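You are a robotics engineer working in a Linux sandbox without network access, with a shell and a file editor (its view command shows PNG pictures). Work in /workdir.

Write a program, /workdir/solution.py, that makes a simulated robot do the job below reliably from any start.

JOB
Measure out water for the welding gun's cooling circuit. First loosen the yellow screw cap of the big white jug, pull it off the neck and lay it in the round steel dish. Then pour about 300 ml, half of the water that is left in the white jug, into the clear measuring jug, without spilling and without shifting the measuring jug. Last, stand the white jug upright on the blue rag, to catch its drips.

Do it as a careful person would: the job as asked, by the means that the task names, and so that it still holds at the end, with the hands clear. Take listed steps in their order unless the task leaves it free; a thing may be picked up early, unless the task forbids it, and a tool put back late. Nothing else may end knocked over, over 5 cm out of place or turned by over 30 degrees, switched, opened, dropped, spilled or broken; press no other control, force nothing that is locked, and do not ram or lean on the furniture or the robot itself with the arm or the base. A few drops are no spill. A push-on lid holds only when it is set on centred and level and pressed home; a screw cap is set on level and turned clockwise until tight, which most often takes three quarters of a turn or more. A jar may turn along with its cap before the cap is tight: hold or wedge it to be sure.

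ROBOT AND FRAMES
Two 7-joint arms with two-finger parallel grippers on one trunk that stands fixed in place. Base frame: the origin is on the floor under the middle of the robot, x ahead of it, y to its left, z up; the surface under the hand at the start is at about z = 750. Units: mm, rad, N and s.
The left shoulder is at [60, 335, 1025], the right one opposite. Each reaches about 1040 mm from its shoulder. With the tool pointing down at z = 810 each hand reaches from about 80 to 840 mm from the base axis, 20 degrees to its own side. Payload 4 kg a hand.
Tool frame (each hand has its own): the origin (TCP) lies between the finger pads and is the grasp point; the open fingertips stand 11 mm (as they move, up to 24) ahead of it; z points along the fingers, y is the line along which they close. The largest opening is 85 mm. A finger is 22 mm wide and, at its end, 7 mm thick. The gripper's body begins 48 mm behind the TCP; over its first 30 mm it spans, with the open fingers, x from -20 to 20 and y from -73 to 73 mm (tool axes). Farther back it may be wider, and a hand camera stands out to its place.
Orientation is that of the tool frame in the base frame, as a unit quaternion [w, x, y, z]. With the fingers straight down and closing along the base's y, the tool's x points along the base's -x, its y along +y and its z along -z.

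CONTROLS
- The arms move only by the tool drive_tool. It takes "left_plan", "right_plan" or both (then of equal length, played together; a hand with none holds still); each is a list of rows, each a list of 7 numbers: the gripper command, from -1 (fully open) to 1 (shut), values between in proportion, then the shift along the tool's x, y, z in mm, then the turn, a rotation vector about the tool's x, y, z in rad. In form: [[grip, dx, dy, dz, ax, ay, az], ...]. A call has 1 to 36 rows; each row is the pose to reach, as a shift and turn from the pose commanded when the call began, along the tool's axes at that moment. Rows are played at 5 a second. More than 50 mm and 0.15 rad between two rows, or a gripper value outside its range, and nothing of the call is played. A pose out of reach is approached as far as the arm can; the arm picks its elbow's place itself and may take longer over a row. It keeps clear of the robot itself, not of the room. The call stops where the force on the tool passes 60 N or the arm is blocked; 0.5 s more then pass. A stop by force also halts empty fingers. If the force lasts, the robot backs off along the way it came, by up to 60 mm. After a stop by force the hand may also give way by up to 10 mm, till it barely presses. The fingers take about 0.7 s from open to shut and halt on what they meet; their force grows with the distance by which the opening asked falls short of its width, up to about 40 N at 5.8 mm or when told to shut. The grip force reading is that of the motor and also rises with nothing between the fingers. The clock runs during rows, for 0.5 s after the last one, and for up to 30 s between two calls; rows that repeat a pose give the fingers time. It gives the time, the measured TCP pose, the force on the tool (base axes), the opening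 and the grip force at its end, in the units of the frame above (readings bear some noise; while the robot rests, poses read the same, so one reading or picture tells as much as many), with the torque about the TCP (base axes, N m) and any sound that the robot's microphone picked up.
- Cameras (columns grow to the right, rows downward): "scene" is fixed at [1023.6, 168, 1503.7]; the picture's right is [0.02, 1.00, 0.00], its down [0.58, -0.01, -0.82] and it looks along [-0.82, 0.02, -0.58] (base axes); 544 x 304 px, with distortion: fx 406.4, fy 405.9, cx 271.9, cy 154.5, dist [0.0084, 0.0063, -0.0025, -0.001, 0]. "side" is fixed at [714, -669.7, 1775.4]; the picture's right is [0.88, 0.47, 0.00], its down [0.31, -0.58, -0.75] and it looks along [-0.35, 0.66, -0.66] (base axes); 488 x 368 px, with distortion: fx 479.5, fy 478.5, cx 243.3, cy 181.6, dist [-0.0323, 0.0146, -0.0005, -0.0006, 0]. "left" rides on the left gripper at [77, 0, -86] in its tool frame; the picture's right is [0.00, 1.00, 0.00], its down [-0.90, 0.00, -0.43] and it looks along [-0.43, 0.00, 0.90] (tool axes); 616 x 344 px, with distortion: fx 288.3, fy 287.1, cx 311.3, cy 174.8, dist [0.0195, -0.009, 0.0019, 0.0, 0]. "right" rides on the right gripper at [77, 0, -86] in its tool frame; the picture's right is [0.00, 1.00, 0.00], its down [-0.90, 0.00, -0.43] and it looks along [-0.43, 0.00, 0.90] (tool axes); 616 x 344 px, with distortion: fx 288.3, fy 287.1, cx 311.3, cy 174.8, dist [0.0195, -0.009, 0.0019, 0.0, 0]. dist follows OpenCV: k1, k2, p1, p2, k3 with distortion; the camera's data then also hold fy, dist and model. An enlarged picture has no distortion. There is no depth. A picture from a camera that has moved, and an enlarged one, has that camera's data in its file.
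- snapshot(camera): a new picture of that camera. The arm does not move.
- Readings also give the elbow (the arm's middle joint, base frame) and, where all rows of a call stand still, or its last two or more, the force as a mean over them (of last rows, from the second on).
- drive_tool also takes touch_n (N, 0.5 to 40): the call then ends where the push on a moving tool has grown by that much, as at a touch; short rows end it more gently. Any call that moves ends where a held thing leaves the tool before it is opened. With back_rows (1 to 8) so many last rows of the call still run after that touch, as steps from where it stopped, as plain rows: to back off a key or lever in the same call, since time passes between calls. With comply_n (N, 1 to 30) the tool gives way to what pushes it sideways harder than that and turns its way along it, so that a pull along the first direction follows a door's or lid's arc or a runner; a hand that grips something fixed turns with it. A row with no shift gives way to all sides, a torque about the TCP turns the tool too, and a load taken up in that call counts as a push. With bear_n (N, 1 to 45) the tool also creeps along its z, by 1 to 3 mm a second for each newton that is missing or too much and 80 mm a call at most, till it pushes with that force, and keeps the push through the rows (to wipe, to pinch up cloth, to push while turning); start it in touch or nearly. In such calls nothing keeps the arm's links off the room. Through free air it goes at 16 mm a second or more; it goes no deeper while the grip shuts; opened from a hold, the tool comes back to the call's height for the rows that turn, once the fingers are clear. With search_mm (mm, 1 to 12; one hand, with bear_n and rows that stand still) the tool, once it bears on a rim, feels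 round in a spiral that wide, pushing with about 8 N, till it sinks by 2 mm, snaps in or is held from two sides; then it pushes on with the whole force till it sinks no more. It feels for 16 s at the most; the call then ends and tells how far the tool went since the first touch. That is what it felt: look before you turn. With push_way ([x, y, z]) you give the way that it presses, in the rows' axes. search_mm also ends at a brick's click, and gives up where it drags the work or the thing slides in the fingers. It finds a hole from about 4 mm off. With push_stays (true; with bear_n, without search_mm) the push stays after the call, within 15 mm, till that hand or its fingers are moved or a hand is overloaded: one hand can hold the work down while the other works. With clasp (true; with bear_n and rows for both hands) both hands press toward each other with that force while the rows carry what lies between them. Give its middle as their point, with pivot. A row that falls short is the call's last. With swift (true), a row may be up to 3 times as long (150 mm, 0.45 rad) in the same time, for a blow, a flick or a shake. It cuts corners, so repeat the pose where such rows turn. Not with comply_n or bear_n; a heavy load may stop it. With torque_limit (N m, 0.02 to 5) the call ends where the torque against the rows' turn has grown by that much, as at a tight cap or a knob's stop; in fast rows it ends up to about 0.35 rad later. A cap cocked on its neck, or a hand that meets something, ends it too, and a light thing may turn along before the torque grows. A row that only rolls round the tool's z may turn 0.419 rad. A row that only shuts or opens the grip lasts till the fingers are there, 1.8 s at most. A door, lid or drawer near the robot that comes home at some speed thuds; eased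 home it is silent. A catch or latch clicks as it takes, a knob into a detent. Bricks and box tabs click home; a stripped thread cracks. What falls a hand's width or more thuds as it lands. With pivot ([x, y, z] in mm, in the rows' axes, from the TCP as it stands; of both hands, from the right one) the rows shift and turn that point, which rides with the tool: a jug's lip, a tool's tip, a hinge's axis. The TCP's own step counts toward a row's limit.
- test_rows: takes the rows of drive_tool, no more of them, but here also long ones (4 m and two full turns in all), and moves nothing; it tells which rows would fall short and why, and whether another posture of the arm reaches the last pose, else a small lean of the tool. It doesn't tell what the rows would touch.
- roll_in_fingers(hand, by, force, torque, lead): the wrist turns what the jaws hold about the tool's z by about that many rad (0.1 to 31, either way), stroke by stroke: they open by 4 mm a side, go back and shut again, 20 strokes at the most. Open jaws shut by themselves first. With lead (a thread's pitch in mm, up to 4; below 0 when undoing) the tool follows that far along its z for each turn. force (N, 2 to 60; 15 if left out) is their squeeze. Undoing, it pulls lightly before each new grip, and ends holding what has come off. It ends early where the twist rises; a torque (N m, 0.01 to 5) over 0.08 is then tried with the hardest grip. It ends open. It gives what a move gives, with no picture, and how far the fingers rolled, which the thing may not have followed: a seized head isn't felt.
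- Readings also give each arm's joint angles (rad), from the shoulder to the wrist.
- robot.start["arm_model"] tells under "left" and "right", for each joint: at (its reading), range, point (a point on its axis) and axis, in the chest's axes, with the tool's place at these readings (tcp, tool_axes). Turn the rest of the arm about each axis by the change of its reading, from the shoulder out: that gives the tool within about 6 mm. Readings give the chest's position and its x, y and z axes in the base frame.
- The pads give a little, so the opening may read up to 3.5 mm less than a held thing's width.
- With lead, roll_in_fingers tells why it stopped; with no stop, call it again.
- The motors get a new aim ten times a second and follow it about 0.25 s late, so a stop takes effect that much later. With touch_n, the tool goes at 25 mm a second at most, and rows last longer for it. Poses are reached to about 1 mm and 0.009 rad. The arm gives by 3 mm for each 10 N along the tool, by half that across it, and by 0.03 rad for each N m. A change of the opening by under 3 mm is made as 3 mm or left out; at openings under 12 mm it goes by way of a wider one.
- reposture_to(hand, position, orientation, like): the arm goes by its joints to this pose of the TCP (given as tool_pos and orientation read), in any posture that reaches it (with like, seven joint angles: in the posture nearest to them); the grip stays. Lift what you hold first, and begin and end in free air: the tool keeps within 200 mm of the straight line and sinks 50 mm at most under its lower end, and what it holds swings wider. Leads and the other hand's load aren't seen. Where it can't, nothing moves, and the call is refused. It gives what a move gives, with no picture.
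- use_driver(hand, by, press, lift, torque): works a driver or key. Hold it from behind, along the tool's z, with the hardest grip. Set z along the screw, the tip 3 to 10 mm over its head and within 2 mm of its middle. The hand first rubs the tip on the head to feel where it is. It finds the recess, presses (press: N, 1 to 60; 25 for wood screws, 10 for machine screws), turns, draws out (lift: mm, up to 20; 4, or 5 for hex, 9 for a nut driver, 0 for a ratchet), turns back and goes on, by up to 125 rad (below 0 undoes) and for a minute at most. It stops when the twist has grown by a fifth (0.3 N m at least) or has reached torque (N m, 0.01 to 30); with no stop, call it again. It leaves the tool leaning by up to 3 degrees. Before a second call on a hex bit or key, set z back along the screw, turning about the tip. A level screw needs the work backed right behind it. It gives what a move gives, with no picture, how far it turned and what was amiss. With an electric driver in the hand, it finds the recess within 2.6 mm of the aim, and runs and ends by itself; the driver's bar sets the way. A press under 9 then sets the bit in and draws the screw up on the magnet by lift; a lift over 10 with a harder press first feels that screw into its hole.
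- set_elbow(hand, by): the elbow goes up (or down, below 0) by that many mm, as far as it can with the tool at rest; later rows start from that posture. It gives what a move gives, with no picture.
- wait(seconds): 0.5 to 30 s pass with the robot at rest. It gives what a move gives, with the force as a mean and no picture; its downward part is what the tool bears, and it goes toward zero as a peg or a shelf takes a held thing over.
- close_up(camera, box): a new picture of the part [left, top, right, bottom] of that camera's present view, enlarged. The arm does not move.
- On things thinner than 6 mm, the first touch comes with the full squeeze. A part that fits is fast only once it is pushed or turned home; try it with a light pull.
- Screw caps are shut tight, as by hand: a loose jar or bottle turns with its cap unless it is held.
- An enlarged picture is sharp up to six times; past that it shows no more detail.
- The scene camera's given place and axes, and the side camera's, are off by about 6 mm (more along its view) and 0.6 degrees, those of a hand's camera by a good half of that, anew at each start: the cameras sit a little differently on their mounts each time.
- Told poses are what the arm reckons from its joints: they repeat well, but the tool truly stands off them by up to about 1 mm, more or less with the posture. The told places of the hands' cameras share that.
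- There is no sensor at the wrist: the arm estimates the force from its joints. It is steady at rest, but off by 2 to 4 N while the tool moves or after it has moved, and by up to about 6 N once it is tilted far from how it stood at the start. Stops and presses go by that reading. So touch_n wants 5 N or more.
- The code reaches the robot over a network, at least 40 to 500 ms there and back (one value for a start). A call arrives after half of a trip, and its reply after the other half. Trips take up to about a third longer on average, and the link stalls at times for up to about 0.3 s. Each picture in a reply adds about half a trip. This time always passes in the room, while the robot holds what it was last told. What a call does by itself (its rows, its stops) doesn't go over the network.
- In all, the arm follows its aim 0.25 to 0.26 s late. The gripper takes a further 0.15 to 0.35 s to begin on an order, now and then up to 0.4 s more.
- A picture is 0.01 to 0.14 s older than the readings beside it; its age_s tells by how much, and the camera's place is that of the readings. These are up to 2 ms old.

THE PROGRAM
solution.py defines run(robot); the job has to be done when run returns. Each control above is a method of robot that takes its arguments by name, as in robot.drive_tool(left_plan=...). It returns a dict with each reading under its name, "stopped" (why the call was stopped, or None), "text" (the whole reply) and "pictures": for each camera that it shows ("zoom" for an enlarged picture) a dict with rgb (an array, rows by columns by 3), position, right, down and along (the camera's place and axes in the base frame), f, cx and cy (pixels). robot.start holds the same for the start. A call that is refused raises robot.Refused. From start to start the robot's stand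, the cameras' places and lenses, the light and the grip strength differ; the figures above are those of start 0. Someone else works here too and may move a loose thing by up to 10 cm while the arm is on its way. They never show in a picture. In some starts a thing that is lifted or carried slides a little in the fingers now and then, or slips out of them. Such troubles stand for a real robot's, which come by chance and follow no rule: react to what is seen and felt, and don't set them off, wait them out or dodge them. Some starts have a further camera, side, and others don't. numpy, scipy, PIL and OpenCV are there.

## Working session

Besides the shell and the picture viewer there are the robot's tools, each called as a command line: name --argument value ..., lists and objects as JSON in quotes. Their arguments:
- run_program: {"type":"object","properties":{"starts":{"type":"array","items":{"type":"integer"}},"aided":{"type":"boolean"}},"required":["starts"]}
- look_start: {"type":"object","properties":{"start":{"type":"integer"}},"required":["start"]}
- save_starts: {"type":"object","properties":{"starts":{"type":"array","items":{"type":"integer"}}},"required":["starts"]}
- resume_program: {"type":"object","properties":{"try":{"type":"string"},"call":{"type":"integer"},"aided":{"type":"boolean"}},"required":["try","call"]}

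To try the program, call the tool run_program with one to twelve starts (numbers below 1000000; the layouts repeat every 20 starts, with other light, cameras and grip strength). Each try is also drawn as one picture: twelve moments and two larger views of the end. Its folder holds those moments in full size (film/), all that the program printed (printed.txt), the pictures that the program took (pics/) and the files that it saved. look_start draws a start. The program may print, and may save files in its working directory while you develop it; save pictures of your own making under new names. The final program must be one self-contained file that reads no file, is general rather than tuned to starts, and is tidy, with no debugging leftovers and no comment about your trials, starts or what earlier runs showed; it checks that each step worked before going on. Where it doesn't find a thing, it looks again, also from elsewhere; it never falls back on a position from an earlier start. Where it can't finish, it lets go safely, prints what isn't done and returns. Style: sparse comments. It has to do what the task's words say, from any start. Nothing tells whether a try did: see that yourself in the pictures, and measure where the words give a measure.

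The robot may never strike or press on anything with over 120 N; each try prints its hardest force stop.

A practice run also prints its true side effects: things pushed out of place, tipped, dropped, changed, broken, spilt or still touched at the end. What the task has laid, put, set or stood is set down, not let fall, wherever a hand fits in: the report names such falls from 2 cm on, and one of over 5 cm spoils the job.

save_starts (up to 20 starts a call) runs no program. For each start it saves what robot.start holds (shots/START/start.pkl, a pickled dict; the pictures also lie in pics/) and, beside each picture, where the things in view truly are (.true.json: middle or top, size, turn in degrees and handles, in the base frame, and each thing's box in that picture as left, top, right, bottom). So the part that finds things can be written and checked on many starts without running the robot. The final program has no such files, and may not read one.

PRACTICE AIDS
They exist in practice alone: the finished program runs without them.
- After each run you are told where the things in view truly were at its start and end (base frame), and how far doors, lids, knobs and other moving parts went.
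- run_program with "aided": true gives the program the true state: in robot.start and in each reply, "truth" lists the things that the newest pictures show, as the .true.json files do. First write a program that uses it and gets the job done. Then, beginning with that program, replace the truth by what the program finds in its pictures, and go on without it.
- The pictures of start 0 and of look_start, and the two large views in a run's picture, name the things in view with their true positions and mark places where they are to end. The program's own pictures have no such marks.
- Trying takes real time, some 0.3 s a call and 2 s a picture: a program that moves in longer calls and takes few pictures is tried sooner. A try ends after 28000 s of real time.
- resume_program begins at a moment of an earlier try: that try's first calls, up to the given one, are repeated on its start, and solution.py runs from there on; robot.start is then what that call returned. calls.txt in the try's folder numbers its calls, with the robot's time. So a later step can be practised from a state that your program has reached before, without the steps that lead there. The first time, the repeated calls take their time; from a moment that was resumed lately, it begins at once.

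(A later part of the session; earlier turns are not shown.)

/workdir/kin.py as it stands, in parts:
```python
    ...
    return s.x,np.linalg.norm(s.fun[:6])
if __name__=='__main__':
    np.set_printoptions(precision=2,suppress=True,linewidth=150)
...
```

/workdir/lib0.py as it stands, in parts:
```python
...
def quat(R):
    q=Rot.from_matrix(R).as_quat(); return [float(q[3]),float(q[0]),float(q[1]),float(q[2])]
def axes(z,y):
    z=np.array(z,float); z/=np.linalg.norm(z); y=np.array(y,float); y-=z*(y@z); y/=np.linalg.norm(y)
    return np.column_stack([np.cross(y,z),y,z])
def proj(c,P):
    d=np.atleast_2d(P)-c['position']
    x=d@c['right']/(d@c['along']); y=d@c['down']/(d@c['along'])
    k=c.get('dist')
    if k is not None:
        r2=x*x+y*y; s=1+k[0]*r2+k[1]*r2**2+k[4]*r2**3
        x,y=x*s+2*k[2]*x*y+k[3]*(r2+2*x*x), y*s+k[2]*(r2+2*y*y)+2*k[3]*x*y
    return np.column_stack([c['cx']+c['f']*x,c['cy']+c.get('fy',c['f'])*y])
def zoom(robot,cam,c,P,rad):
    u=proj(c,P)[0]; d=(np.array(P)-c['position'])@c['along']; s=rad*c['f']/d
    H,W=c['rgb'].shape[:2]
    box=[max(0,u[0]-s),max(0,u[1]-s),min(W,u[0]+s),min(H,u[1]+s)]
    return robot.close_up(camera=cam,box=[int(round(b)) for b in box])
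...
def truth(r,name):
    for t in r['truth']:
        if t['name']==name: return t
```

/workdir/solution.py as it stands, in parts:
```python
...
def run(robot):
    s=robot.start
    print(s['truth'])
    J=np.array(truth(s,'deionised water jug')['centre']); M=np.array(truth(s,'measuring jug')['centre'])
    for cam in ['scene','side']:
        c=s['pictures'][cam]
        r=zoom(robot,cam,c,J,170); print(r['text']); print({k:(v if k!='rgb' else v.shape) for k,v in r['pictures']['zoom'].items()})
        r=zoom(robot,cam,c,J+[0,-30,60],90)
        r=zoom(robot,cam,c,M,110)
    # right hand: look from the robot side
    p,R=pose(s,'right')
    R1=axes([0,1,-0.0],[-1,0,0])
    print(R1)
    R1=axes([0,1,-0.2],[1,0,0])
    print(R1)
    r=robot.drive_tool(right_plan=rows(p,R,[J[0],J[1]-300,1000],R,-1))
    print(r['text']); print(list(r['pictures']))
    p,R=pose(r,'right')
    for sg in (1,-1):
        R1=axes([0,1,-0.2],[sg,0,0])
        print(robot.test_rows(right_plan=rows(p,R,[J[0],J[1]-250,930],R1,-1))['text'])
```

```bash
cd /workdir; cat >> lib0.py <<'E'
class Bot:
    def __init__(s,robot):
        s.robot=robot; s.r=robot.start; s.g={h:(-1 if s.r[h+'_grip_width']>80 else 1) for h in('left','right')}
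    def keep(s,r,tag=''):
        if 'left_tool_pos' in r: s.r=r
        if r.get('stopped'): print('  STOPPED',r['stopped'])
        return r
    def pose(s,h): return pose(s.r,h)
    def path(s,h,poses,g=None,**kw):
        if g is not None: s.g[h]=g
        for i in range(0,len(poses),36):
            p0,R0=s.pose(h)
            pl=[[s.g[h],*(R0.T@(p-p0)).tolist(),*Rot.from_matrix(R0.T@R).as_rotvec().tolist()] for p,R in poses[i:i+36]]
            r=s.keep(s.robot.drive_tool(**{h+'_plan':pl},**kw))
            if r['stopped']: break
        return r
    def move(s,h,p,R=None,g=None,step=40,ang=0.12,**kw):
        p0,R0=s.pose(h); R=R0 if R is None else R; p=np.array(p,float)
        a=Rot.from_matrix(R@R0.T).as_rotvec()
        n=max(1,int(np.ceil(max(np.linalg.norm(p-p0)/step,np.linalg.norm(a)/ang))))
        return s.path(h,[(p0+(p-p0)*k/n,Rot.from_rotvec(a*k/n).as_matrix()@R0) for k in range(1,n+1)],g,**kw)
    def grip(s,h,g,n=2):
        s.g[h]=g
        return s.keep(s.robot.drive_tool(**{h+'_plan':[[g,0,0,0,0,0,0]]*n}))
    def show(s,h,tag=''):
        r=s.r
        print(tag,h,'t',r['clock'],r[h+'_tool_pos'],r[h+'_orientation'],'F',r[h+'_wrist_force'],'T',r[h+'_ft_torque'],'w',r[h+'_grip_width'],r[h+'_grip_force'],'q',r[h+'_joint angles'])
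    def snap(s,c): return s.robot.snapshot(camera=c)['pictures'][c]
    def wait(s,t): return s.keep(s.robot.wait(seconds=t))
def rot(ax,a): return Rot.from_rotvec(np.array(ax,float)*a).as_matrix()
DOWN=axes([0,0,-1],[0,1,0])
E
cat > e2.py <<'E'
def run(robot):
    s=robot.start; b=Bot(robot)
    J=np.array(truth(s,'deionised water jug')['centre']); M=np.array(truth(s,'measuring jug')['centre'])
    a=np.radians(20); R0=axes([0,np.cos(a),-np.sin(a)],[-1,0,0])
    G=J+[0,-70,37]
    b.move('right',[J[0]-30,J[1]-250,1150]); b.show('right')
    r=b.keep(robot.reposture_to(hand='right',position=[J[0],J[1]-260,1100],orientation=quat(R0),like=[0,0.7,-0.3,1.9,-1.5,1.0,-0.3])); print(r['text'])
    b.move('right',G+[0,-130,20],R0); b.show('right'); b.snap('right')
    # side profile with the left hand
    R1=axes([0.8,0,-0.6],[0,1,0])
    b.move('left',[330,J[1]+60,1100],DOWN)
    b.move('left',[300,J[1]+60,980],R1); b.show('left'); c=b.snap('left')
    b.move('left',[330,J[1]+60,1100],DOWN)
    b.move('left',[J[0],J[1],1100],DOWN); b.show('left'); b.snap('left')
    b.move('right',G+[0,-40,0],R0); b.show('right'); b.snap('right')
    b.move('right',G,R0,step=10); b.show('right'); b.snap('right')
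    b.grip('right',1); b.show('right'); b.snap('right')
    b.move('left',[J[0],J[1],1013],DOWN,step=20); b.show('left'); b.snap('left')
    r=b.keep(robot.roll_in_fingers(hand='left',by=-12,force=30,torque=2.0,lead=-3)); print(r['text'])
    b.snap('left')
    for cam in ['scene','side']:
        c=s['pictures'][cam]
        r=zoom(robot,cam,c,J+[0,-30,100],130)
    print(r['truth'])
E
cat lib0.py e2.py > solution.py
```

```text
(no output)
```

run_program --starts '[1]' --aided true

```text
start 1: the program ran to its end; ended at 49 s after 22 calls; force stops 0; side effects: water jug/cap is still touched; water jug is still touched; picture: runs/003_start1/film.png
truly, at the start (base frame, mm): deionised water jug middle [450.0, 100.0, 884.0], turned -90.0 degrees; measuring jug middle [445.0, 380.0, 822.0], turned 0.0 degrees; shop rag middle [413.0, -142.0, 753.0], its own corners [[316.0, -48.0, 753.0], [317.0, -233.0, 753.0], [503.0, -233.0, 755.0], [503.0, -48.0, 753.0]], 100% lying open; lid middle [450.0, 100.0, 1010.0], turned -90.0 degrees; marker pen middle [568.0, -140.0, 759.0], turned -95.0 degrees; reinforcing bracket middle [610.0, 42.0, 775.0], turned -83.0 degrees; worn electrode cap middle [630.0, -35.0, 761.0], turned -90.0 degrees
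truly, at the end (base frame, mm): deionised water jug middle [450.0, 100.0, 884.0], turned -90.0 degrees; measuring jug middle [445.0, 380.0, 822.0], turned 0.0 degrees; shop rag middle [413.0, -142.0, 753.0], its own corners [[316.0, -48.0, 753.0], [317.0, -233.0, 753.0], [503.0, -233.0, 755.0], [503.0, -48.0, 753.0]], 100% lying open; lid middle [450.0, 100.0, 1019.0], turned -140.0 degrees; reinforcing bracket middle [610.0, 42.0, 775.0], turned -83.0 degrees; reinforcing bracket middle [606.0, 114.0, 775.0], turned -88.0 degrees; worn electrode cap middle [630.0, -35.0, 761.0], turned -90.0 degrees; blue bracket tray middle [610.0, 150.0, 759.0], turned -90.0 degrees; marker pen middle [568.0, -140.0, 759.0], turned -95.0 degrees; reinforcing bracket middle [610.0, 186.0, 775.0], turned -96.0 degrees; worn electrode cap middle [650.0, -80.0, 761.0], turned -90.0 degrees; worn electrode cap middle [630.0, -125.0, 761.0], turned -90.0 degrees; reinforcing bracket middle [606.0, 258.0, 775.0], turned -86.0 degrees; wire brush middle [575.0, 470.0, 770.0], turned -86.0 degrees
tion: [-0.1, 0.1, 1024.9]
chest axes: [[1.0, 0.0, 0.0], [0.0, 1.0, 0.0], [0.0, 0.0, 1.0]]
fingers rolled: -5.411
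strokes: 2
stopped: it has come off its thread and is still held
[{'name': 'deionised water jug', 'centre': [450.0, 100.0, 884.0], 'size': [170.0, 118.0, 268.0], 'yaw': -90.0, 'tilt': 0, 'foot_top_z': [750.0, 1018.0], 'handles': [[451.0, 30.0, 921.0]]}, {'name': 'measuring jug', 'centre': [445.0, 380.0, 822.0], 'size': [173.0, 120.0, 145.0], 'yaw': 0.0, 'tilt': 0, 'foot_top_z': [750.0, 895.0], 'handles': [[525.0, 380.0, 830.0]]}, {'name': 'shop rag', 'centre': [413.0, -142.0, 753.0], 'corners': [[503.0, -233.0, 755.0], [503.0, -48.0, 753.0], [316.0, -48.0, 753.0], [317.0, -233.0, 753.0]], 'top_z': 755.0, 'own_corners': [[316.0, -48.0, 753.0], [317.0, -233.0, 753.0], [503.0, -233.0, 755.0], [503.0, -48.0, 753.0]], 'lies_open': 1.0}, {'name': 'lid', 'centre': [450.0, 100.0, 1019.0], 'size': [48.0, 48.0, 22.0], 'yaw': -140.0, 'tilt': 0, 'foot_top_z': [1007.0, 1030.0]}, {'name': 'reinforcing bracket', 'centre': [610.0, 42.0, 775.0], 'size': [50.0, 44.0, 44.0], 'yaw': -83.0, 'tilt': 0, 'foot_top_z': [753.0, 797.0]}, {'name': 'reinforcing bracket', 'centre': [606.0, 114.0, 775.0], 'size': [50.0, 44.0, 44.0], 'yaw': -88.0, 'tilt': 0, 'foot_top_z': [753.0, 797.0]}, {'name': 'worn electrode cap', 'centre': [630.0, -35.0, 761.0], 'size': [16.0, 16.0, 22.0], 'yaw': -90.0, 'tilt': 0, 'foot_top_z': [750.0, 772.0]}, {'name': 'blue bracket tray', 'centre': [610.0, 150.0, 759.0], 'size': [300.0, 104.0, 18.0], 'yaw': -90.0, 'tilt': 0, 'foot_top_z': [750.0, 768.0]}, {'name': 'marker pen', 'centre': [568.0, -140.0, 759.0], 'size': [135.0, 20.0, 18.0], 'yaw': -95.0, 'tilt': 0, 'foot_top_z': [750.0, 768.0]}, {'name': 'reinforcing bracket', 'centre': [610.0, 186.0, 775.0], 'size': [50.0, 44.0, 44.0], 'yaw': -96.0, 'tilt': 0, 'foot_top_z': [753.0, 797.0]}, {'name': 'worn electrode cap', 'centre':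 [650.0, -80.0, 761.0], 'size': [16.0, 16.0, 22.0], 'yaw': -90.0, 'tilt': 0, 'foot_top_z': [750.0, 772.0]}, {'name': 'worn electrode cap', 'centre': [630.0, -125.0, 761.0], 'size': [16.0, 16.0, 22.0], 'yaw': -90.0, 'tilt': 0, 'foot_top_z': [750.0, 772.0]}, {'name': 'reinforcing bracket', 'centre': [606.0, 258.0, 775.0], 'size': [50.0, 44.0, 44.0], 'yaw': -86.0, 'tilt': 0, 'foot_top_z': [753.0, 797.0]}, {'name': 'wire brush', 'centre': [575.0, 470.0, 770.0], 'size': [266.0, 30.0, 40.0], 'yaw': -86.0, 'tilt': 0, 'foot_top_z': [750.0, 790.0], 'handles': [[570.0, 546.0, 783.0]]}]
```

```bash
cd /workdir; cat > mt.py <<'E'
import cv2,glob,sys,numpy as np,os
# mt.py rundir cols scale pattern...
d=sys.argv[1]; cols=int(sys.argv[2]); sc=float(sys.argv[3]); fs=[]
for p in sys.argv[4:]: fs+=sorted(glob.glob(f'{d}/{p}.png'))
ims=[cv2.imread(f) for f in fs]
H=max(i.shape[0] for i in ims); W=max(i.shape[1] for i in ims)
out=[]
for f,i in zip(fs,ims):
    i=cv2.copyMakeBorder(i,0,H-i.shape[0],0,W-i.shape[1],0); i=cv2.resize(i,None,fx=sc,fy=sc,interpolation=cv2.INTER_AREA if sc<1 else cv2.INTER_CUBIC)
    cv2.putText(i,os.path.basename(f)[:-4],(4,16),0,0.5,(0,255,0),1); out.append(i)
while len(out)%cols: out.append(np.zeros_like(out[0]))
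cv2.imwrite('v/a.png',np.vstack([np.hstack(out[r:r+cols]) for r in range(0,len(out),cols)]))
E
cut -c1-330 runs/003_start1/printed.txt | grep -v '^left_\|^chest'; ls runs/003_start1/pics | grep png; python3 mt.py runs/003_start1/pics 3 1 '00[1-9]*' '01*'
```

```text
 right t 1.7 [419.4, -150.0, 1150.0] [0.001, -0.001, 1.0, 0.001] F [3.2, 1.9, -0.2] T [-0.22, 0.63, 0.09] w 85.3 0.0 q [0.49, 0.209, 0.038, 1.286, -0.009, 1.642, 2.691]
clock: 12.8
right_tool_pos: [450.8, -160.2, 1100.4]
right_orientation: [-0.404, 0.58, -0.58, -0.405]
right_wrist_force: [0.5, 0.8, -1.7]
right_ft_torque: [0.5, -0.42, 0.09]
right_grip_width: 85.3
right_grip_force: 0.1
right_joint angles: [-0.417, 0.422, -0.155, 1.854, -1.077, 1.508, -0.846]
right_elbow: [215.0, -404.0, 1409.0]
 right t 14.8 [448.9, -99.1, 940.4] [0.408, -0.577, 0.578, 0.407] F [-0.1, 0.3, 1.3] T [0.22, -0.65, 0.06] w 85.3 0.1 q [-0.298, 0.747, -0.197, 2.04, -1.248, 1.183, -0.412]
 left t 20.0 [302.5, 158.9, 990.3] [0.412, 0.0, 0.911, 0.002] F [1.8, -0.5, -2.0] T [0.16, -0.13, 0.23] w 85.3 0.2 q [1.478, -0.04, -0.028, 2.532, 1.121, 0.984, 0.813]
 left t 25.2 [449.9, 99.0, 1099.2] [0.001, 0.001, 1.0, 0.001] F [0.1, -0.1, -0.7] T [0.08, 0.12, 0.08] w 85.3 0.2 q [1.127, 0.426, 0.96, 1.3, -0.342, 1.585, 2.925]
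 right t 27.1 [450.0, -9.4, 921.0] [-0.405, 0.582, -0.577, -0.406] F [1.1, -0.8, 0.6] T [0.29, -0.52, 0.04] w 85.3 0.1 q [-0.124, 0.803, -0.279, 2.042, -1.452, 1.03, -0.351]
 right t 29.3 [450.4, 29.5, 921.0] [0.404, -0.578, 0.583, 0.404] F [1.1, -0.9, -1.1] T [0.58, -0.46, 0.16] w 85.3 0.1 q [-0.047, 0.808, -0.312, 2.03, -1.546, 0.967, -0.353]
 right t 31.8 [450.3, 29.2, 921.3] [0.404, -0.579, 0.582, 0.405] F [0.4, -1.7, -0.5] T [0.63, -0.57, 0.32] w 24.1 33.5 q [-0.047, 0.808, -0.312, 2.032, -1.546, 0.967, -0.353]
 left t 34.2 [450.0, 100.0, 1013.4] [-0.001, 0.0, 1.0, 0.002] F [0.0, 0.3, -0.2] T [-0.02, -0.07, 0.16] w 85.3 0.1 q [1.052, 0.436, 0.785, 1.52, -0.311, 1.318, 2.908]
  STOPPED it has come off its thread and is still held
clock: 47.6
right_tool_pos: [450.4, 29.2, 921.3]
right_orientation: [0.405, -0.579, 0.581, 0.405]
right_wrist_force: [0.0, 0.6, -0.4]
right_ft_torque: [0.84, -0.59, 0.3]
right_grip_width: 24.1
right_grip_force: 33.8
right_joint angles: [-0.047, 0.808, -0.312, 2.03, -1.546, 0.969, -0.349]
right_elbow: [362.0, -350.0, 1317.0]
fingers rolled: -5.411
strokes: 2
stopped: it has come off its thread and is still held
[{'name': 'deionised water jug', 'centre': [450.0, 100.0, 884.0], 'size': [170.0, 118.0, 268.0], 'yaw': -90.0, 'tilt': 0, 'foot_top_z': [750.0, 1018.0], 'handles': [[451.0, 30.0, 921.0]]}, {'name': 'measuring jug', 'centre': [445.0, 380.0, 822.0], 'size': [173.0, 120.0, 145.0], 'yaw': 0.0, 'tilt': 0, 'foot_top_z': [750.0, 895.0]
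000_left.png
000_right.png
000_scene.png
000_side.png
005_right.png
009_left.png
013_left.png
015_right.png
017_right.png
020_right.png
022_left.png
025_left.png
026_zoom.png
027_zoom.png
```

View /workdir/v/a.png

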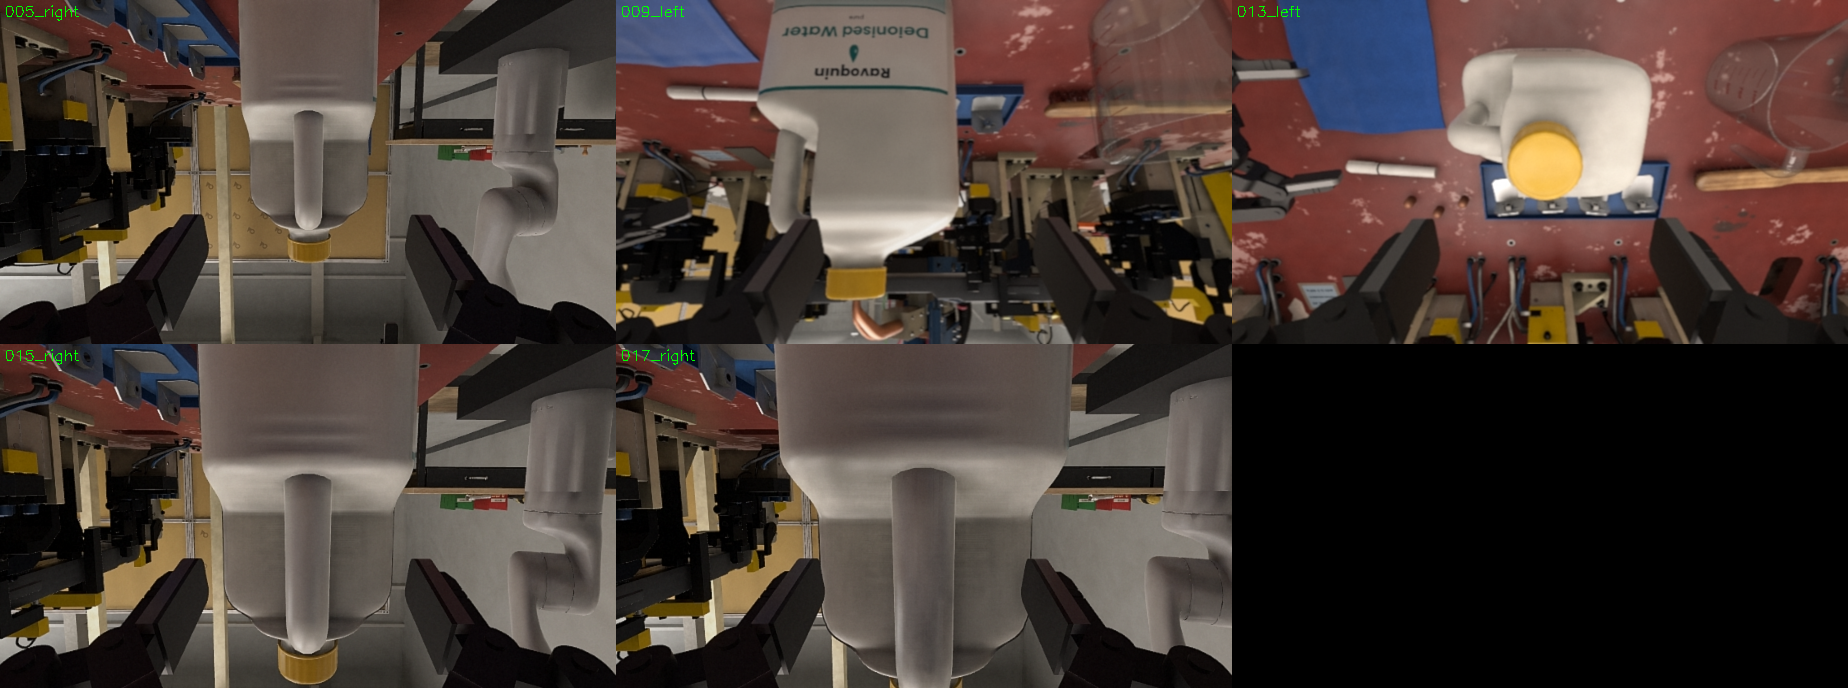

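```bash
cd /workdir; cat runs/003_start1/calls.txt | tail -6; cat > e3.py <<'E'
def tr(r):
    for t in r.get('truth',[]):
        if t['name'] in('deionised water jug','measuring jug','lid','parts dish'): print('    ',{k:v for k,v in t.items() if k not in ('box',)})
def run(robot):
    s=robot.start; b=Bot(robot)
    J=np.array([450,100,884.]); M=np.array([445,380,895.]); D=np.array([420,580,750.])
    b.show('left')
    p,R=b.pose('left')
    b.move('left',p+[0,0,60],step=15); b.show('left'); b.snap('left')
    b.move('left',[D[0],D[1],1050],DOWN); b.show('left'); b.snap('left')
    b.move('left',[D[0],D[1],800],DOWN); b.show('left'); b.snap('left')
    b.move('left',[D[0],D[1],750],DOWN,step=4,touch_n=6); b.show('left')
    b.grip('left',-0.7); b.show('left')
    b.move('left',[D[0],D[1],950],DOWN); b.grip('left',-1); tr(robot.snapshot(camera='left'))
    RL=axes([0,-1,-1],[-1,0,0])
    print(RL)
    b.move('left',[445,590,930],RL); b.show('left'); b.snap('left')
    b.wait(1); b.show('right')
    p,R0=b.pose('right')
    b.move('right',p+[0,0,30],step=8); b.show('right'); b.wait(1); b.show('right'); tr(robot.snapshot(camera='right'))
    b.move('right',p+[0,0,100],step=15); b.show('right'); b.wait(1); b.show('right'); tr(robot.snapshot(camera='right'))
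    def at(th,lip):
        T=rot([0,1,0],np.radians(th)); return np.array(lip)+T@np.array([-19,-70,-97.]),T@R0
    ps=[at(th,[469-34*th/70,100,1118-(1118-1040)*th/70]) for th in np.arange(2.5,70.1,2.5)]
    b.path('right',ps); b.wait(1); b.show('right'); tr(robot.snapshot(camera='side')); b.snap('right')
    b.move('right',*at(70,[435,380,1040]),step=15); b.wait(1); b.show('right'); tr(robot.snapshot(camera='left'))
    b.move('right',*at(80,[435,380,985]),step=5,ang=0.02); b.wait(1); b.show('right'); tr(robot.snapshot(camera='left'))
E
cat lib0.py e3.py > solution.py
```

```text
17 34.2 s drive_tool
18 34.5 s snapshot
19 47.6 s roll_in_fingers
20 48.0 s snapshot
21 48.5 s close_up
22 49.0 s close_up
```

resume_program --try "runs/003_start1" --call 19 --aided true

```text
start 1: the program ran to its end; ended at 102 s after 30 calls; force stops 0; side effects: water jug tipped; water jug is still touched; picture: runs/004_start1/film.png
truly, at the start (base frame, mm): deionised water jug middle [450.0, 100.0, 884.0], turned -90.0 degrees; measuring jug middle [445.0, 380.0, 822.0], turned 0.0 degrees; shop rag middle [413.0, -142.0, 753.0], its own corners [[316.0, -48.0, 753.0], [317.0, -233.0, 753.0], [503.0, -233.0, 755.0], [503.0, -48.0, 753.0]], 100% lying open; lid middle [450.0, 100.0, 1010.0], turned -90.0 degrees; marker pen middle [568.0, -140.0, 759.0], turned -95.0 degrees; reinforcing bracket middle [610.0, 42.0, 775.0], turned -83.0 degrees; worn electrode cap middle [630.0, -35.0, 761.0], turned -90.0 degrees
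truly, at the end (base frame, mm): deionised water jug middle [309.0, 345.0, 915.0], turned -123.0 degrees; measuring jug middle [477.0, 416.0, 822.0], turned -19.0 degrees; shop rag middle [413.0, -142.0, 753.0], its own corners [[316.0, -48.0, 753.0], [317.0, -233.0, 753.0], [503.0, -233.0, 755.0], [503.0, -48.0, 753.0]], 100% lying open; lid middle [420.0, 579.0, 775.0], turned -90.0 degrees; parts dish middle [420.0, 580.0, 771.0], turned -90.0 degrees; wire brush middle [575.0, 470.0, 770.0], turned -86.0 degrees; green cooling water valve middle [560.0, 805.0, 832.0], turned to 0.0 degrees (shut 0.0, open 90.0); reinforcing bracket middle [606.0, 258.0, 775.0], turned -86.0 degrees; reinforcing bracket middle [610.0, 186.0, 775.0], turned -96.0 degrees; blue bracket tray middle [610.0, 150.0, 759.0], turned -90.0 degrees; reinforcing bracket middle [606.0, 114.0, 775.0], turned -88.0 degrees; reinforcing bracket middle [610.0, 42.0, 775.0], turned -83.0 degrees
truly, parts that move: blue air valve turns from 0 (shut) to 90 (open) degrees: 0 at the start, 0 to 0 on the way, 0 at the end; green cooling water valve turns from 0 (shut) to 90 (open) degrees: 0 at the start, 0 to 0 on the way, 0 at the end
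30.0, 1025.6] [-0.002, -0.243, 0.709, 0.662] F [-0.9, 0.0, -10.1] T [0.22, -0.89, -0.24] w 24.4 33.7 q [-0.047, 0.709, -0.319, 2.061, -1.314, 1.323, -1.679]
     {'name': 'deionised water jug', 'centre': [322.0, 66.0, 950.0], 'size': [170.0, 118.0, 268.0], 'yaw': -135.0, 'tilt': 70, 'foot_top_z': [809.0, 1091.0], 'handles': [[332.0, 41.0, 1024.0]]}
     {'name': 'measuring jug', 'centre': [445.0, 380.0, 822.0], 'size': [173.0, 120.0, 145.0], 'yaw': 0.0, 'tilt': 0, 'foot_top_z': [750.0, 895.0], 'handles': [[525.0, 380.0, 830.0]]}
     {'name': 'lid', 'centre': [420.0, 579.0, 775.0], 'size': [48.0, 48.0, 22.0], 'yaw': -90.0, 'tilt': 0, 'foot_top_z': [764.0, 786.0]}
     {'name': 'parts dish', 'centre': [420.0, 580.0, 771.0], 'size': [150.0, 146.0, 42.0], 'yaw': -90.0, 'tilt': 0, 'foot_top_z': [750.0, 792.0]}
 right t 96.3 [336.6, 309.8, 1025.6] [-0.003, -0.242, 0.708, 0.663] F [0.5, 1.2, -9.8] T [0.08, -1.11, 0.04] w 24.4 34.3 q [0.476, 0.902, -0.452, 1.599, -1.637, 0.935, -1.864]
     {'name': 'deionised water jug', 'centre': [321.0, 346.0, 950.0], 'size': [170.0, 118.0, 268.0], 'yaw': -135.0, 'tilt': 70, 'foot_top_z': [810.0, 1091.0], 'handles': [[331.0, 320.0, 1024.0]]}
     {'name': 'measuring jug', 'centre': [460.0, 405.0, 822.0], 'size': [173.0, 120.0, 145.0], 'yaw': -17.0, 'tilt': 0, 'foot_top_z': [750.0, 895.0], 'handles': [[537.0, 381.0, 830.0]]}
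     {'name': 'lid', 'centre': [420.0, 579.0, 775.0], 'size': [48.0, 48.0, 22.0], 'yaw': -90.0, 'tilt': 0, 'foot_top_z': [764.0, 786.0]}
     {'name': 'parts dish', 'centre': [420.0, 580.0, 771.0], 'size': [150.0, 146.0, 42.0], 'yaw': -90.0, 'tilt': 0, 'foot_top_z': [750.0, 792.0]}
 right t 101.4 [336.8, 309.9, 986.9] [-0.063, -0.183, 0.707, 0.681] F [-0.6, 0.7, -7.4] T [-0.31, -1.08, 0.29] w 24.4 33.8 q [0.464, 1.023, -0.469, 1.59, -1.663, 0.988, -1.899]
     {'name': 'deionised water jug', 'centre': [309.0, 345.0, 915.0], 'size': [170.0, 118.0, 268.0], 'yaw': -123.0, 'tilt': 80, 'foot_top_z': [793.0, 1037.0], 'handles': [[331.0, 321.0, 986.0]]}
     {'name': 'measuring jug', 'centre': [477.0, 416.0, 822.0], 'size': [173.0, 120.0, 145.0], 'yaw': -19.0, 'tilt': 0, 'foot_top_z': [750.0, 895.0], 'handles': [[552.0, 390.0, 830.0]]}
     {'name': 'lid', 'centre': [420.0, 579.0, 775.0], 'size': [48.0, 48.0, 22.0], 'yaw': -90.0, 'tilt': 0, 'foot_top_z': [764.0, 786.0]}
     {'name': 'parts dish', 'centre': [420.0, 580.0, 771.0], 'size': [150.0, 146.0, 42.0], 'yaw': -90.0, 'tilt': 0, 'foot_top_z': [750.0, 792.0]}
```

```bash
cd /workdir; grep -v "measuring jug\|parts dish" runs/004_start1/printed.txt | cut -c1-230; cat runs/004_start1/calls.txt | tr '\n' ';'; python3 mt.py runs/004_start1/pics 3 1 '0[0-9][0-9]_left' '0[0-9][0-9]_right' '0[1-9][0-9]_side'
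```

```text
 left t 47.6 [449.3, 100.9, 1022.0] [-0.003, 0.424, 0.906, -0.002] F [0.1, 0.8, -0.3] T [-0.09, -0.06, 0.03] w 47.6 33.3 q [1.093, 0.447, 0.866, 1.504, -0.346, 1.356, -2.466]
 left t 49.3 [449.5, 100.5, 1081.9] [-0.003, 0.424, 0.906, -0.002] F [0.1, 1.1, -1.1] T [-0.25, 0.12, 0.1] w 47.6 33.6 q [1.082, 0.412, 0.874, 1.347, -0.316, 1.531, -2.503]
 left t 54.0 [419.8, 579.3, 1050.3] [0.003, 0.001, 1.0, 0.002] F [0.5, 0.9, -0.6] T [-0.22, 0.02, 0.06] w 47.6 33.5 q [0.126, 0.457, 1.14, 1.497, -0.419, 1.447, -2.115]
 left t 56.8 [418.2, 579.4, 799.9] [-0.002, -0.004, 1.0, -0.002] F [-0.7, -0.3, 0.2] T [0.04, -0.12, 0.03] w 47.6 33.5 q [-0.047, 0.791, 0.876, 1.887, -0.796, 0.867, -1.81]
  STOPPED stopped in row 6 (left hand): the force on the tool changed by as much as was asked; the commanded pose now lies on the row's line, as far along as the tool got
 left t 59.3 [419.2, 579.0, 785.4] [-0.001, 0.001, 1.0, 0.0] F [0.0, 0.2, 0.9] T [-0.07, 0.07, 0.09] w 47.6 33.2 q [-0.063, 0.812, 0.846, 1.897, -0.827, 0.829, -1.78]
 left t 61.7 [418.7, 580.2, 785.6] [-0.001, 0.001, 1.0, -0.001] F [0.6, 0.6, 0.2] T [-0.04, 0.08, 0.1] w 72.5 0.0 q [-0.066, 0.812, 0.846, 1.897, -0.827, 0.831, -1.777]
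     {'name': 'deionised water jug', 'centre': [450.0, 100.0, 884.0], 'size': [170.0, 118.0, 268.0], 'yaw': -90.0, 'tilt': 0, 'foot_top_z': [750.0, 1018.0], 'handles': [[451.0, 30.0, 921.0]]}
     {'name': 'lid', 'centre': [420.0, 579.0, 775.0], 'size': [48.0, 48.0, 22.0], 'yaw': -90.0, 'tilt': 0, 'foot_top_z': [764.0, 786.0]}
[[ 0.         -1.          0.        ]
 [-0.70710678  0.         -0.70710678]
 [ 0.70710678  0.         -0.70710678]]
 left t 69.1 [438.9, 588.3, 933.2] [-0.226, -0.553, 0.769, -0.229] F [0.3, 1.7, -0.5] T [-0.22, -0.01, 0.01] w 85.3 0.0 q [-0.386, 1.028, 1.07, 1.161, -0.918, 2.051, -3.056]
 right t 71.5 [450.4, 29.1, 921.0] [0.405, -0.578, 0.582, 0.404] F [0.6, 0.1, -1.7] T [0.58, -0.63, -0.08] w 24.1 33.6 q [-0.049, 0.808, -0.314, 2.032, -1.548, 0.969, -0.347]
 right t 73.2 [450.6, 28.8, 951.0] [0.407, -0.579, 0.58, 0.402] F [0.8, -1.2, -7.8] T [0.34, -0.37, -0.1] w 24.1 33.9 q [-0.054, 0.733, -0.319, 2.03, -1.52, 0.977, -0.429]
 right t 75.0 [450.6, 29.0, 951.1] [0.404, -0.578, 0.583, 0.404] F [0.0, -0.8, -8.9] T [0.28, -0.28, -0.18] w 24.1 33.8 q [-0.052, 0.733, -0.319, 2.026, -1.513, 0.977, -0.445]
     {'name': 'deionised water jug', 'centre': [449.0, 89.0, 897.0], 'size': [170.0, 118.0, 268.0], 'yaw': -89.0, 'tilt': 15, 'foot_top_z': [745.0, 1049.0], 'handles': [[451.0, 31.0, 950.0]]}
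     {'name': 'lid', 'centre': [420.0, 579.0, 775.0], 'size': [48.0, 48.0, 22.0], 'yaw': -90.0, 'tilt': 0, 'foot_top_z': [764.0, 786.0]}
 right t 77.4 [450.2, 28.9, 1020.7] [0.405, -0.579, 0.582, 0.403] F [-1.4, -0.1, -9.0] T [0.1, -0.6, -0.37] w 24.1 33.4 q [-0.063, 0.567, -0.328, 1.99, -1.433, 1.014, -0.668]
 right t 79.2 [450.1, 28.8, 1020.4] [0.405, -0.578, 0.582, 0.403] F [-1.2, 0.4, -8.2] T [-0.04, -0.54, -0.18] w 24.1 33.5 q [-0.063, 0.567, -0.328, 1.99, -1.431, 1.014, -0.67]
     {'name': 'deionised water jug', 'centre': [449.0, 84.0, 961.0], 'size': [170.0, 118.0, 268.0], 'yaw': -89.0, 'tilt': 20, 'foot_top_z': [805.0, 1117.0], 'handles': [[450.0, 31.0, 1019.0]]}
     {'name': 'lid', 'centre': [420.0, 579.0, 775.0], 'size': [48.0, 48.0, 22.0], 'yaw': -90.0, 'tilt': 0, 'foot_top_z': [764.0, 786.0]}
 right t 88.0 [337.8, 30.0, 1025.6] [-0.002, -0.243, 0.709, 0.662] F [-0.9, 0.0, -10.1] T [0.22, -0.89, -0.24] w 24.4 33.7 q [-0.047, 0.709, -0.319, 2.061, -1.314, 1.323, -1.679]
     {'name': 'deionised water jug', 'centre': [322.0, 66.0, 950.0], 'size': [170.0, 118.0, 268.0], 'yaw': -135.0, 'tilt': 70, 'foot_top_z': [809.0, 1091.0], 'handles': [[332.0, 41.0, 1024.0]]}
     {'name': 'lid', 'centre': [420.0, 579.0, 775.0], 'size': [48.0, 48.0, 22.0], 'yaw': -90.0, 'tilt': 0, 'foot_top_z': [764.0, 786.0]}
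 right t 96.3 [336.6, 309.8, 1025.6] [-0.003, -0.242, 0.708, 0.663] F [0.5, 1.2, -9.8] T [0.08, -1.11, 0.04] w 24.4 34.3 q [0.476, 0.902, -0.452, 1.599, -1.637, 0.935, -1.864]
     {'name': 'deionised water jug', 'centre': [321.0, 346.0, 950.0], 'size': [170.0, 118.0, 268.0], 'yaw': -135.0, 'tilt': 70, 'foot_top_z': [810.0, 1091.0], 'handles': [[331.0, 320.0, 1024.0]]}
     {'name': 'lid', 'centre': [420.0, 579.0, 775.0], 'size': [48.0, 48.0, 22.0], 'yaw': -90.0, 'tilt': 0, 'foot_top_z': [764.0, 786.0]}
 right t 101.4 [336.8, 309.9, 986.9] [-0.063, -0.183, 0.707, 0.681] F [-0.6, 0.7, -7.4] T [-0.31, -1.08, 0.29] w 24.4 33.8 q [0.464, 1.023, -0.469, 1.59, -1.663, 0.988, -1.899]
     {'name': 'deionised water jug', 'centre': [309.0, 345.0, 915.0], 'size': [170.0, 118.0, 268.0], 'yaw': -123.0, 'tilt': 80, 'foot_top_z': [793.0, 1037.0], 'handles': [[331.0, 321.0, 986.0]]}
     {'name': 'lid', 'centre': [420.0, 579.0, 775.0], 'size': [48.0, 48.0, 22.0], 'yaw': -90.0, 'tilt': 0, 'foot_top_z': [764.0, 786.0]}
1 1.7 s drive_tool;2 12.8 s reposture_to;3 14.8 s drive_tool;4 15.2 s snapshot;5 17.1 s drive_tool;6 20.0 s drive_tool;7 20.4 s snapshot;8 23.4 s drive_tool;9 25.2 s drive_tool;10 25.5 s snapshot;11 27.1 s drive_tool;12 27.5 s snapshot;13 29.3 s drive_tool;14 29.6 s snapshot;15 31.8 s drive_tool;16 32.2 s snapshot;17 34.2 s drive_tool;18 34.5 s snapshot;19 47.6 s roll_in_fingers;20 49.3 s drive_tool;21 49.6 s snapshot;22 54.0 s drive_tool;23 54.3 s snapshot;24 56.8 s drive_tool;25 57.1 s snapshot;26 59.3 s drive_tool;27 61.7 s drive_tool;28 63.6 s drive_tool;29 65.2 s drive_tool;30 65.5 s snapshot;31 69.1 s drive_tool;32 69.5 s snapshot;33 71.5 s wait;34 73.2 s drive_tool;35 75.0 s wait;36 75.4 s snapshot;37 77.4 s drive_tool;38 79.2 s wait;39 79.6 s snapshot;40 86.2 s drive_tool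;41 88.0 s wait;42 88.3 s snapshot;43 88.9 s snapshot;44 94.4 s drive_tool;45 96.3 s wait;46 96.6 s snapshot;47 99.6 s drive_tool;48 101.4 s wait;49 101.7 s snapshot;
```

View /workdir/v/a.png

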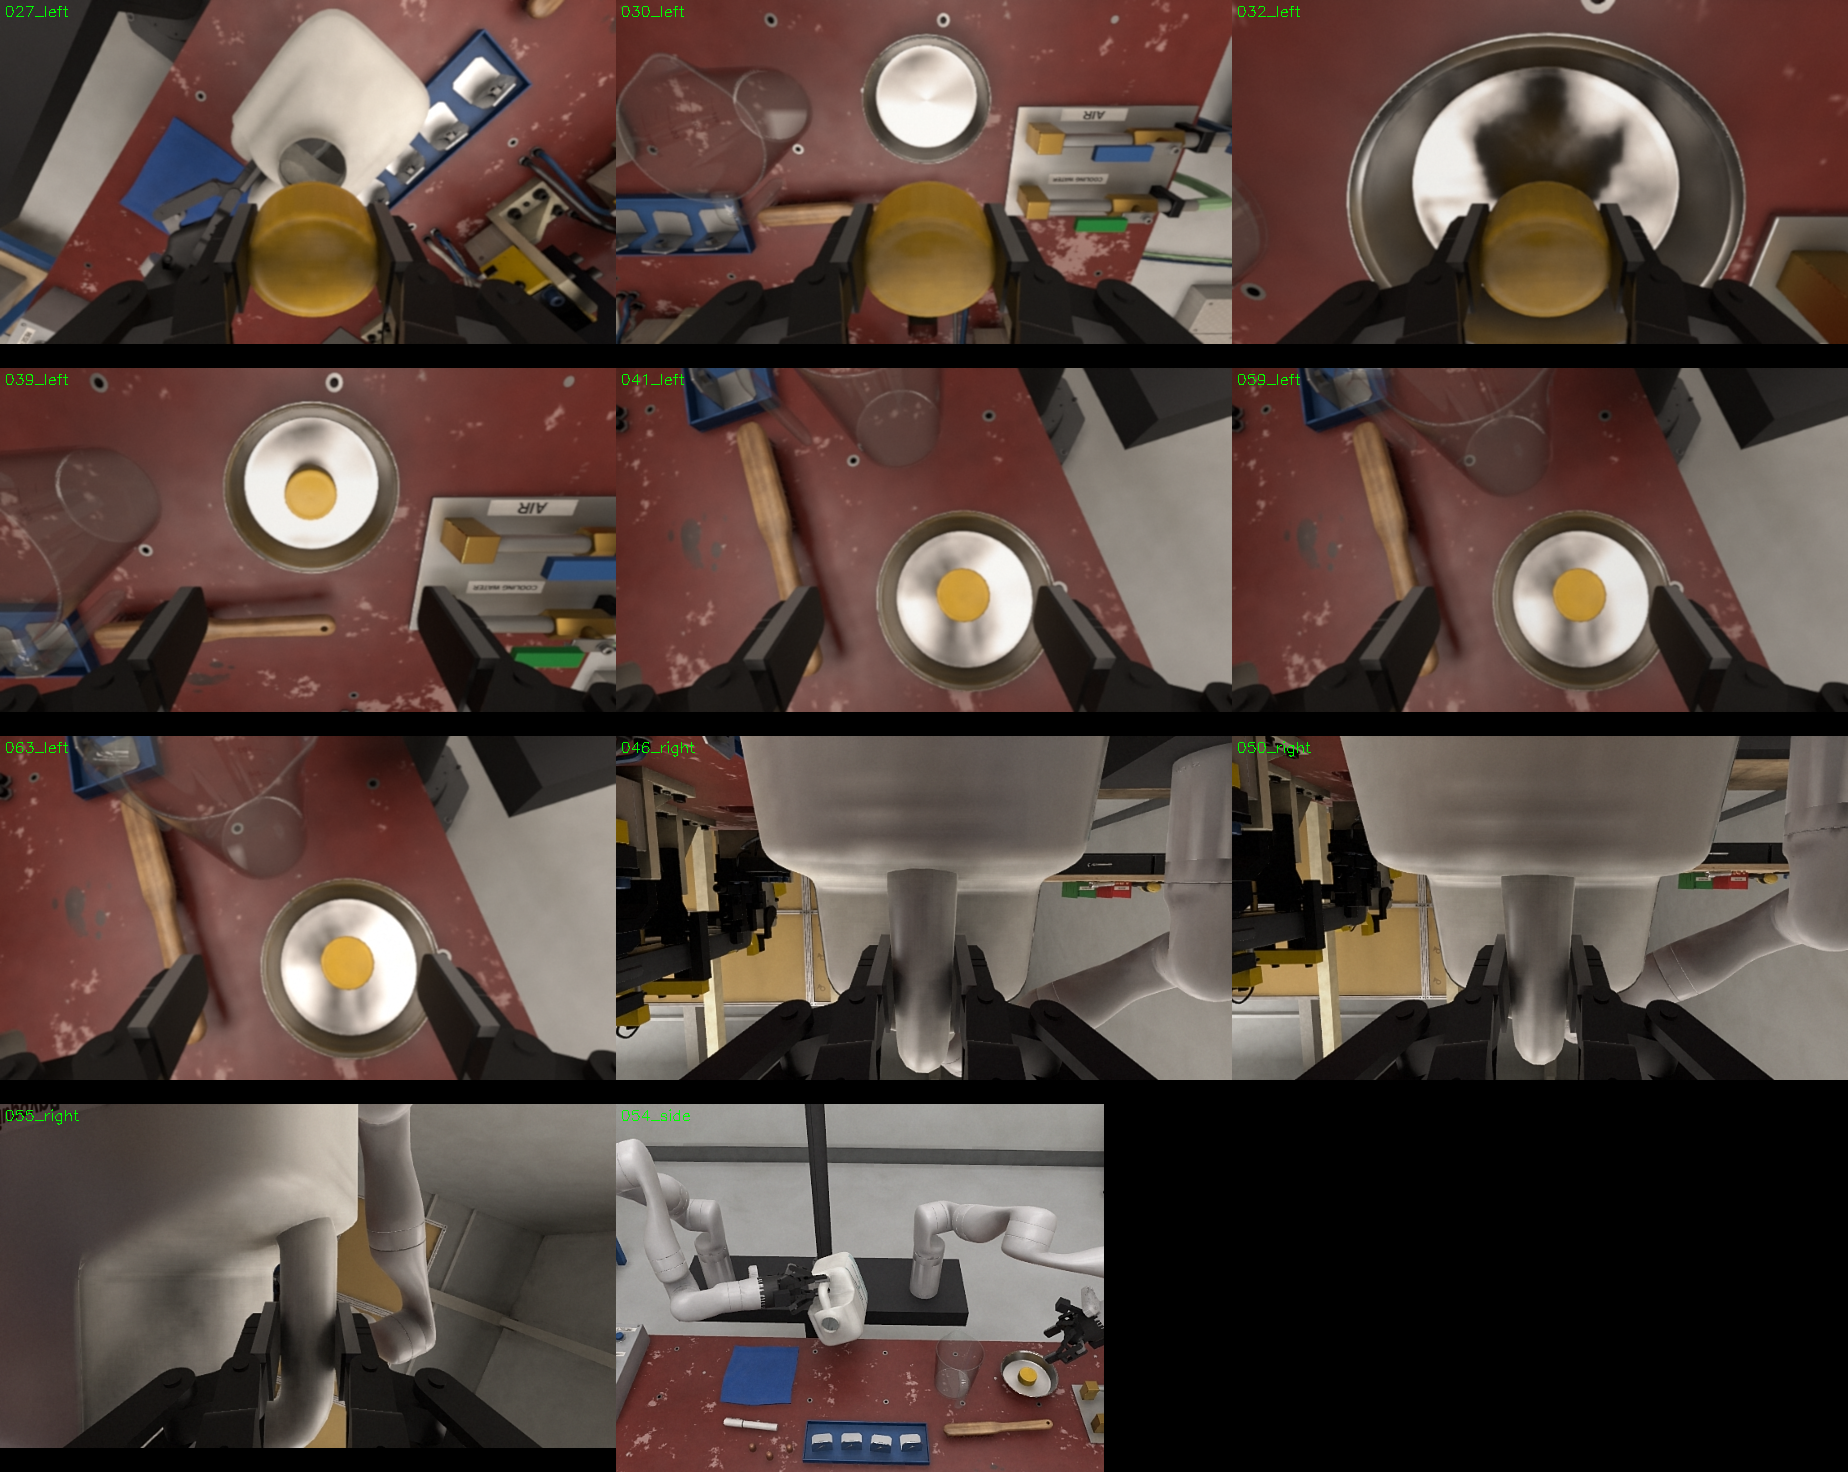

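```bash
cd /workdir; cat > ortho.py <<'E'
import json,cv2,numpy as np,sys
from lib0 import proj
def load(f):
    c={k:(np.array(v) if isinstance(v,list) else v) for k,v in json.load(open(f+'.json')).items()}
    c['rgb']=cv2.imread(f+'.png')[:,:,::-1]; return c
def ortho(c,o,eu,ev,ur,vr,sc=3,grid=20):
    U,V=np.meshgrid(np.arange(ur[0],ur[1],1/sc),np.arange(vr[1],vr[0],-1/sc))
    P=np.array(o)+U[...,None]*np.array(eu)+V[...,None]*np.array(ev)
    uv=proj(c,P.reshape(-1,3)).reshape(*U.shape,2).astype(np.float32)
    im=cv2.remap(np.ascontiguousarray(c['rgb'][:,:,::-1]),uv[...,0],uv[...,1],cv2.INTER_CUBIC)
    if grid:
        ov=im.copy()
        for u in range(int(np.ceil(ur[0]/grid))*grid,ur[1],grid):
            x=int((u-ur[0])*sc); cv2.line(ov,(x,0),(x,9999),(0,255,0),1); cv2.putText(im,str(u),(x+1,10),0,0.33,(0,255,255),1)
        for v in range(int(np.ceil(vr[0]/grid))*grid,vr[1],grid):
            y=int((vr[1]-v)*sc); cv2.line(ov,(0,y),(9999,y),(0,255,0),1); cv2.putText(im,str(v),(0,y-1),0,0.33,(0,255,255),1)
        im=cv2.addWeighted(im,0.75,ov,0.25,0)
    return im
if __name__=='__main__':
    a=load('runs/003_start1/pics/009_left'); b=load('runs/002_start1/pics/005_zoom'); r=load('runs/003_start1/pics/005_right')
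    ims=[ortho(a,[450,100,750],[0,1,0],[0,0,1],(-100,100),(60,290)),ortho(b,[450,100,750],[0,1,0],[0,0,1],(-100,100),(60,290)),ortho(r,[450,78,750],[1,0,0],[0,0,1],(-100,100),(60,290))]
    cv2.imwrite('v/a.png',np.hstack(ims))
E
python3 ortho.py
```

```text
(no output)
```

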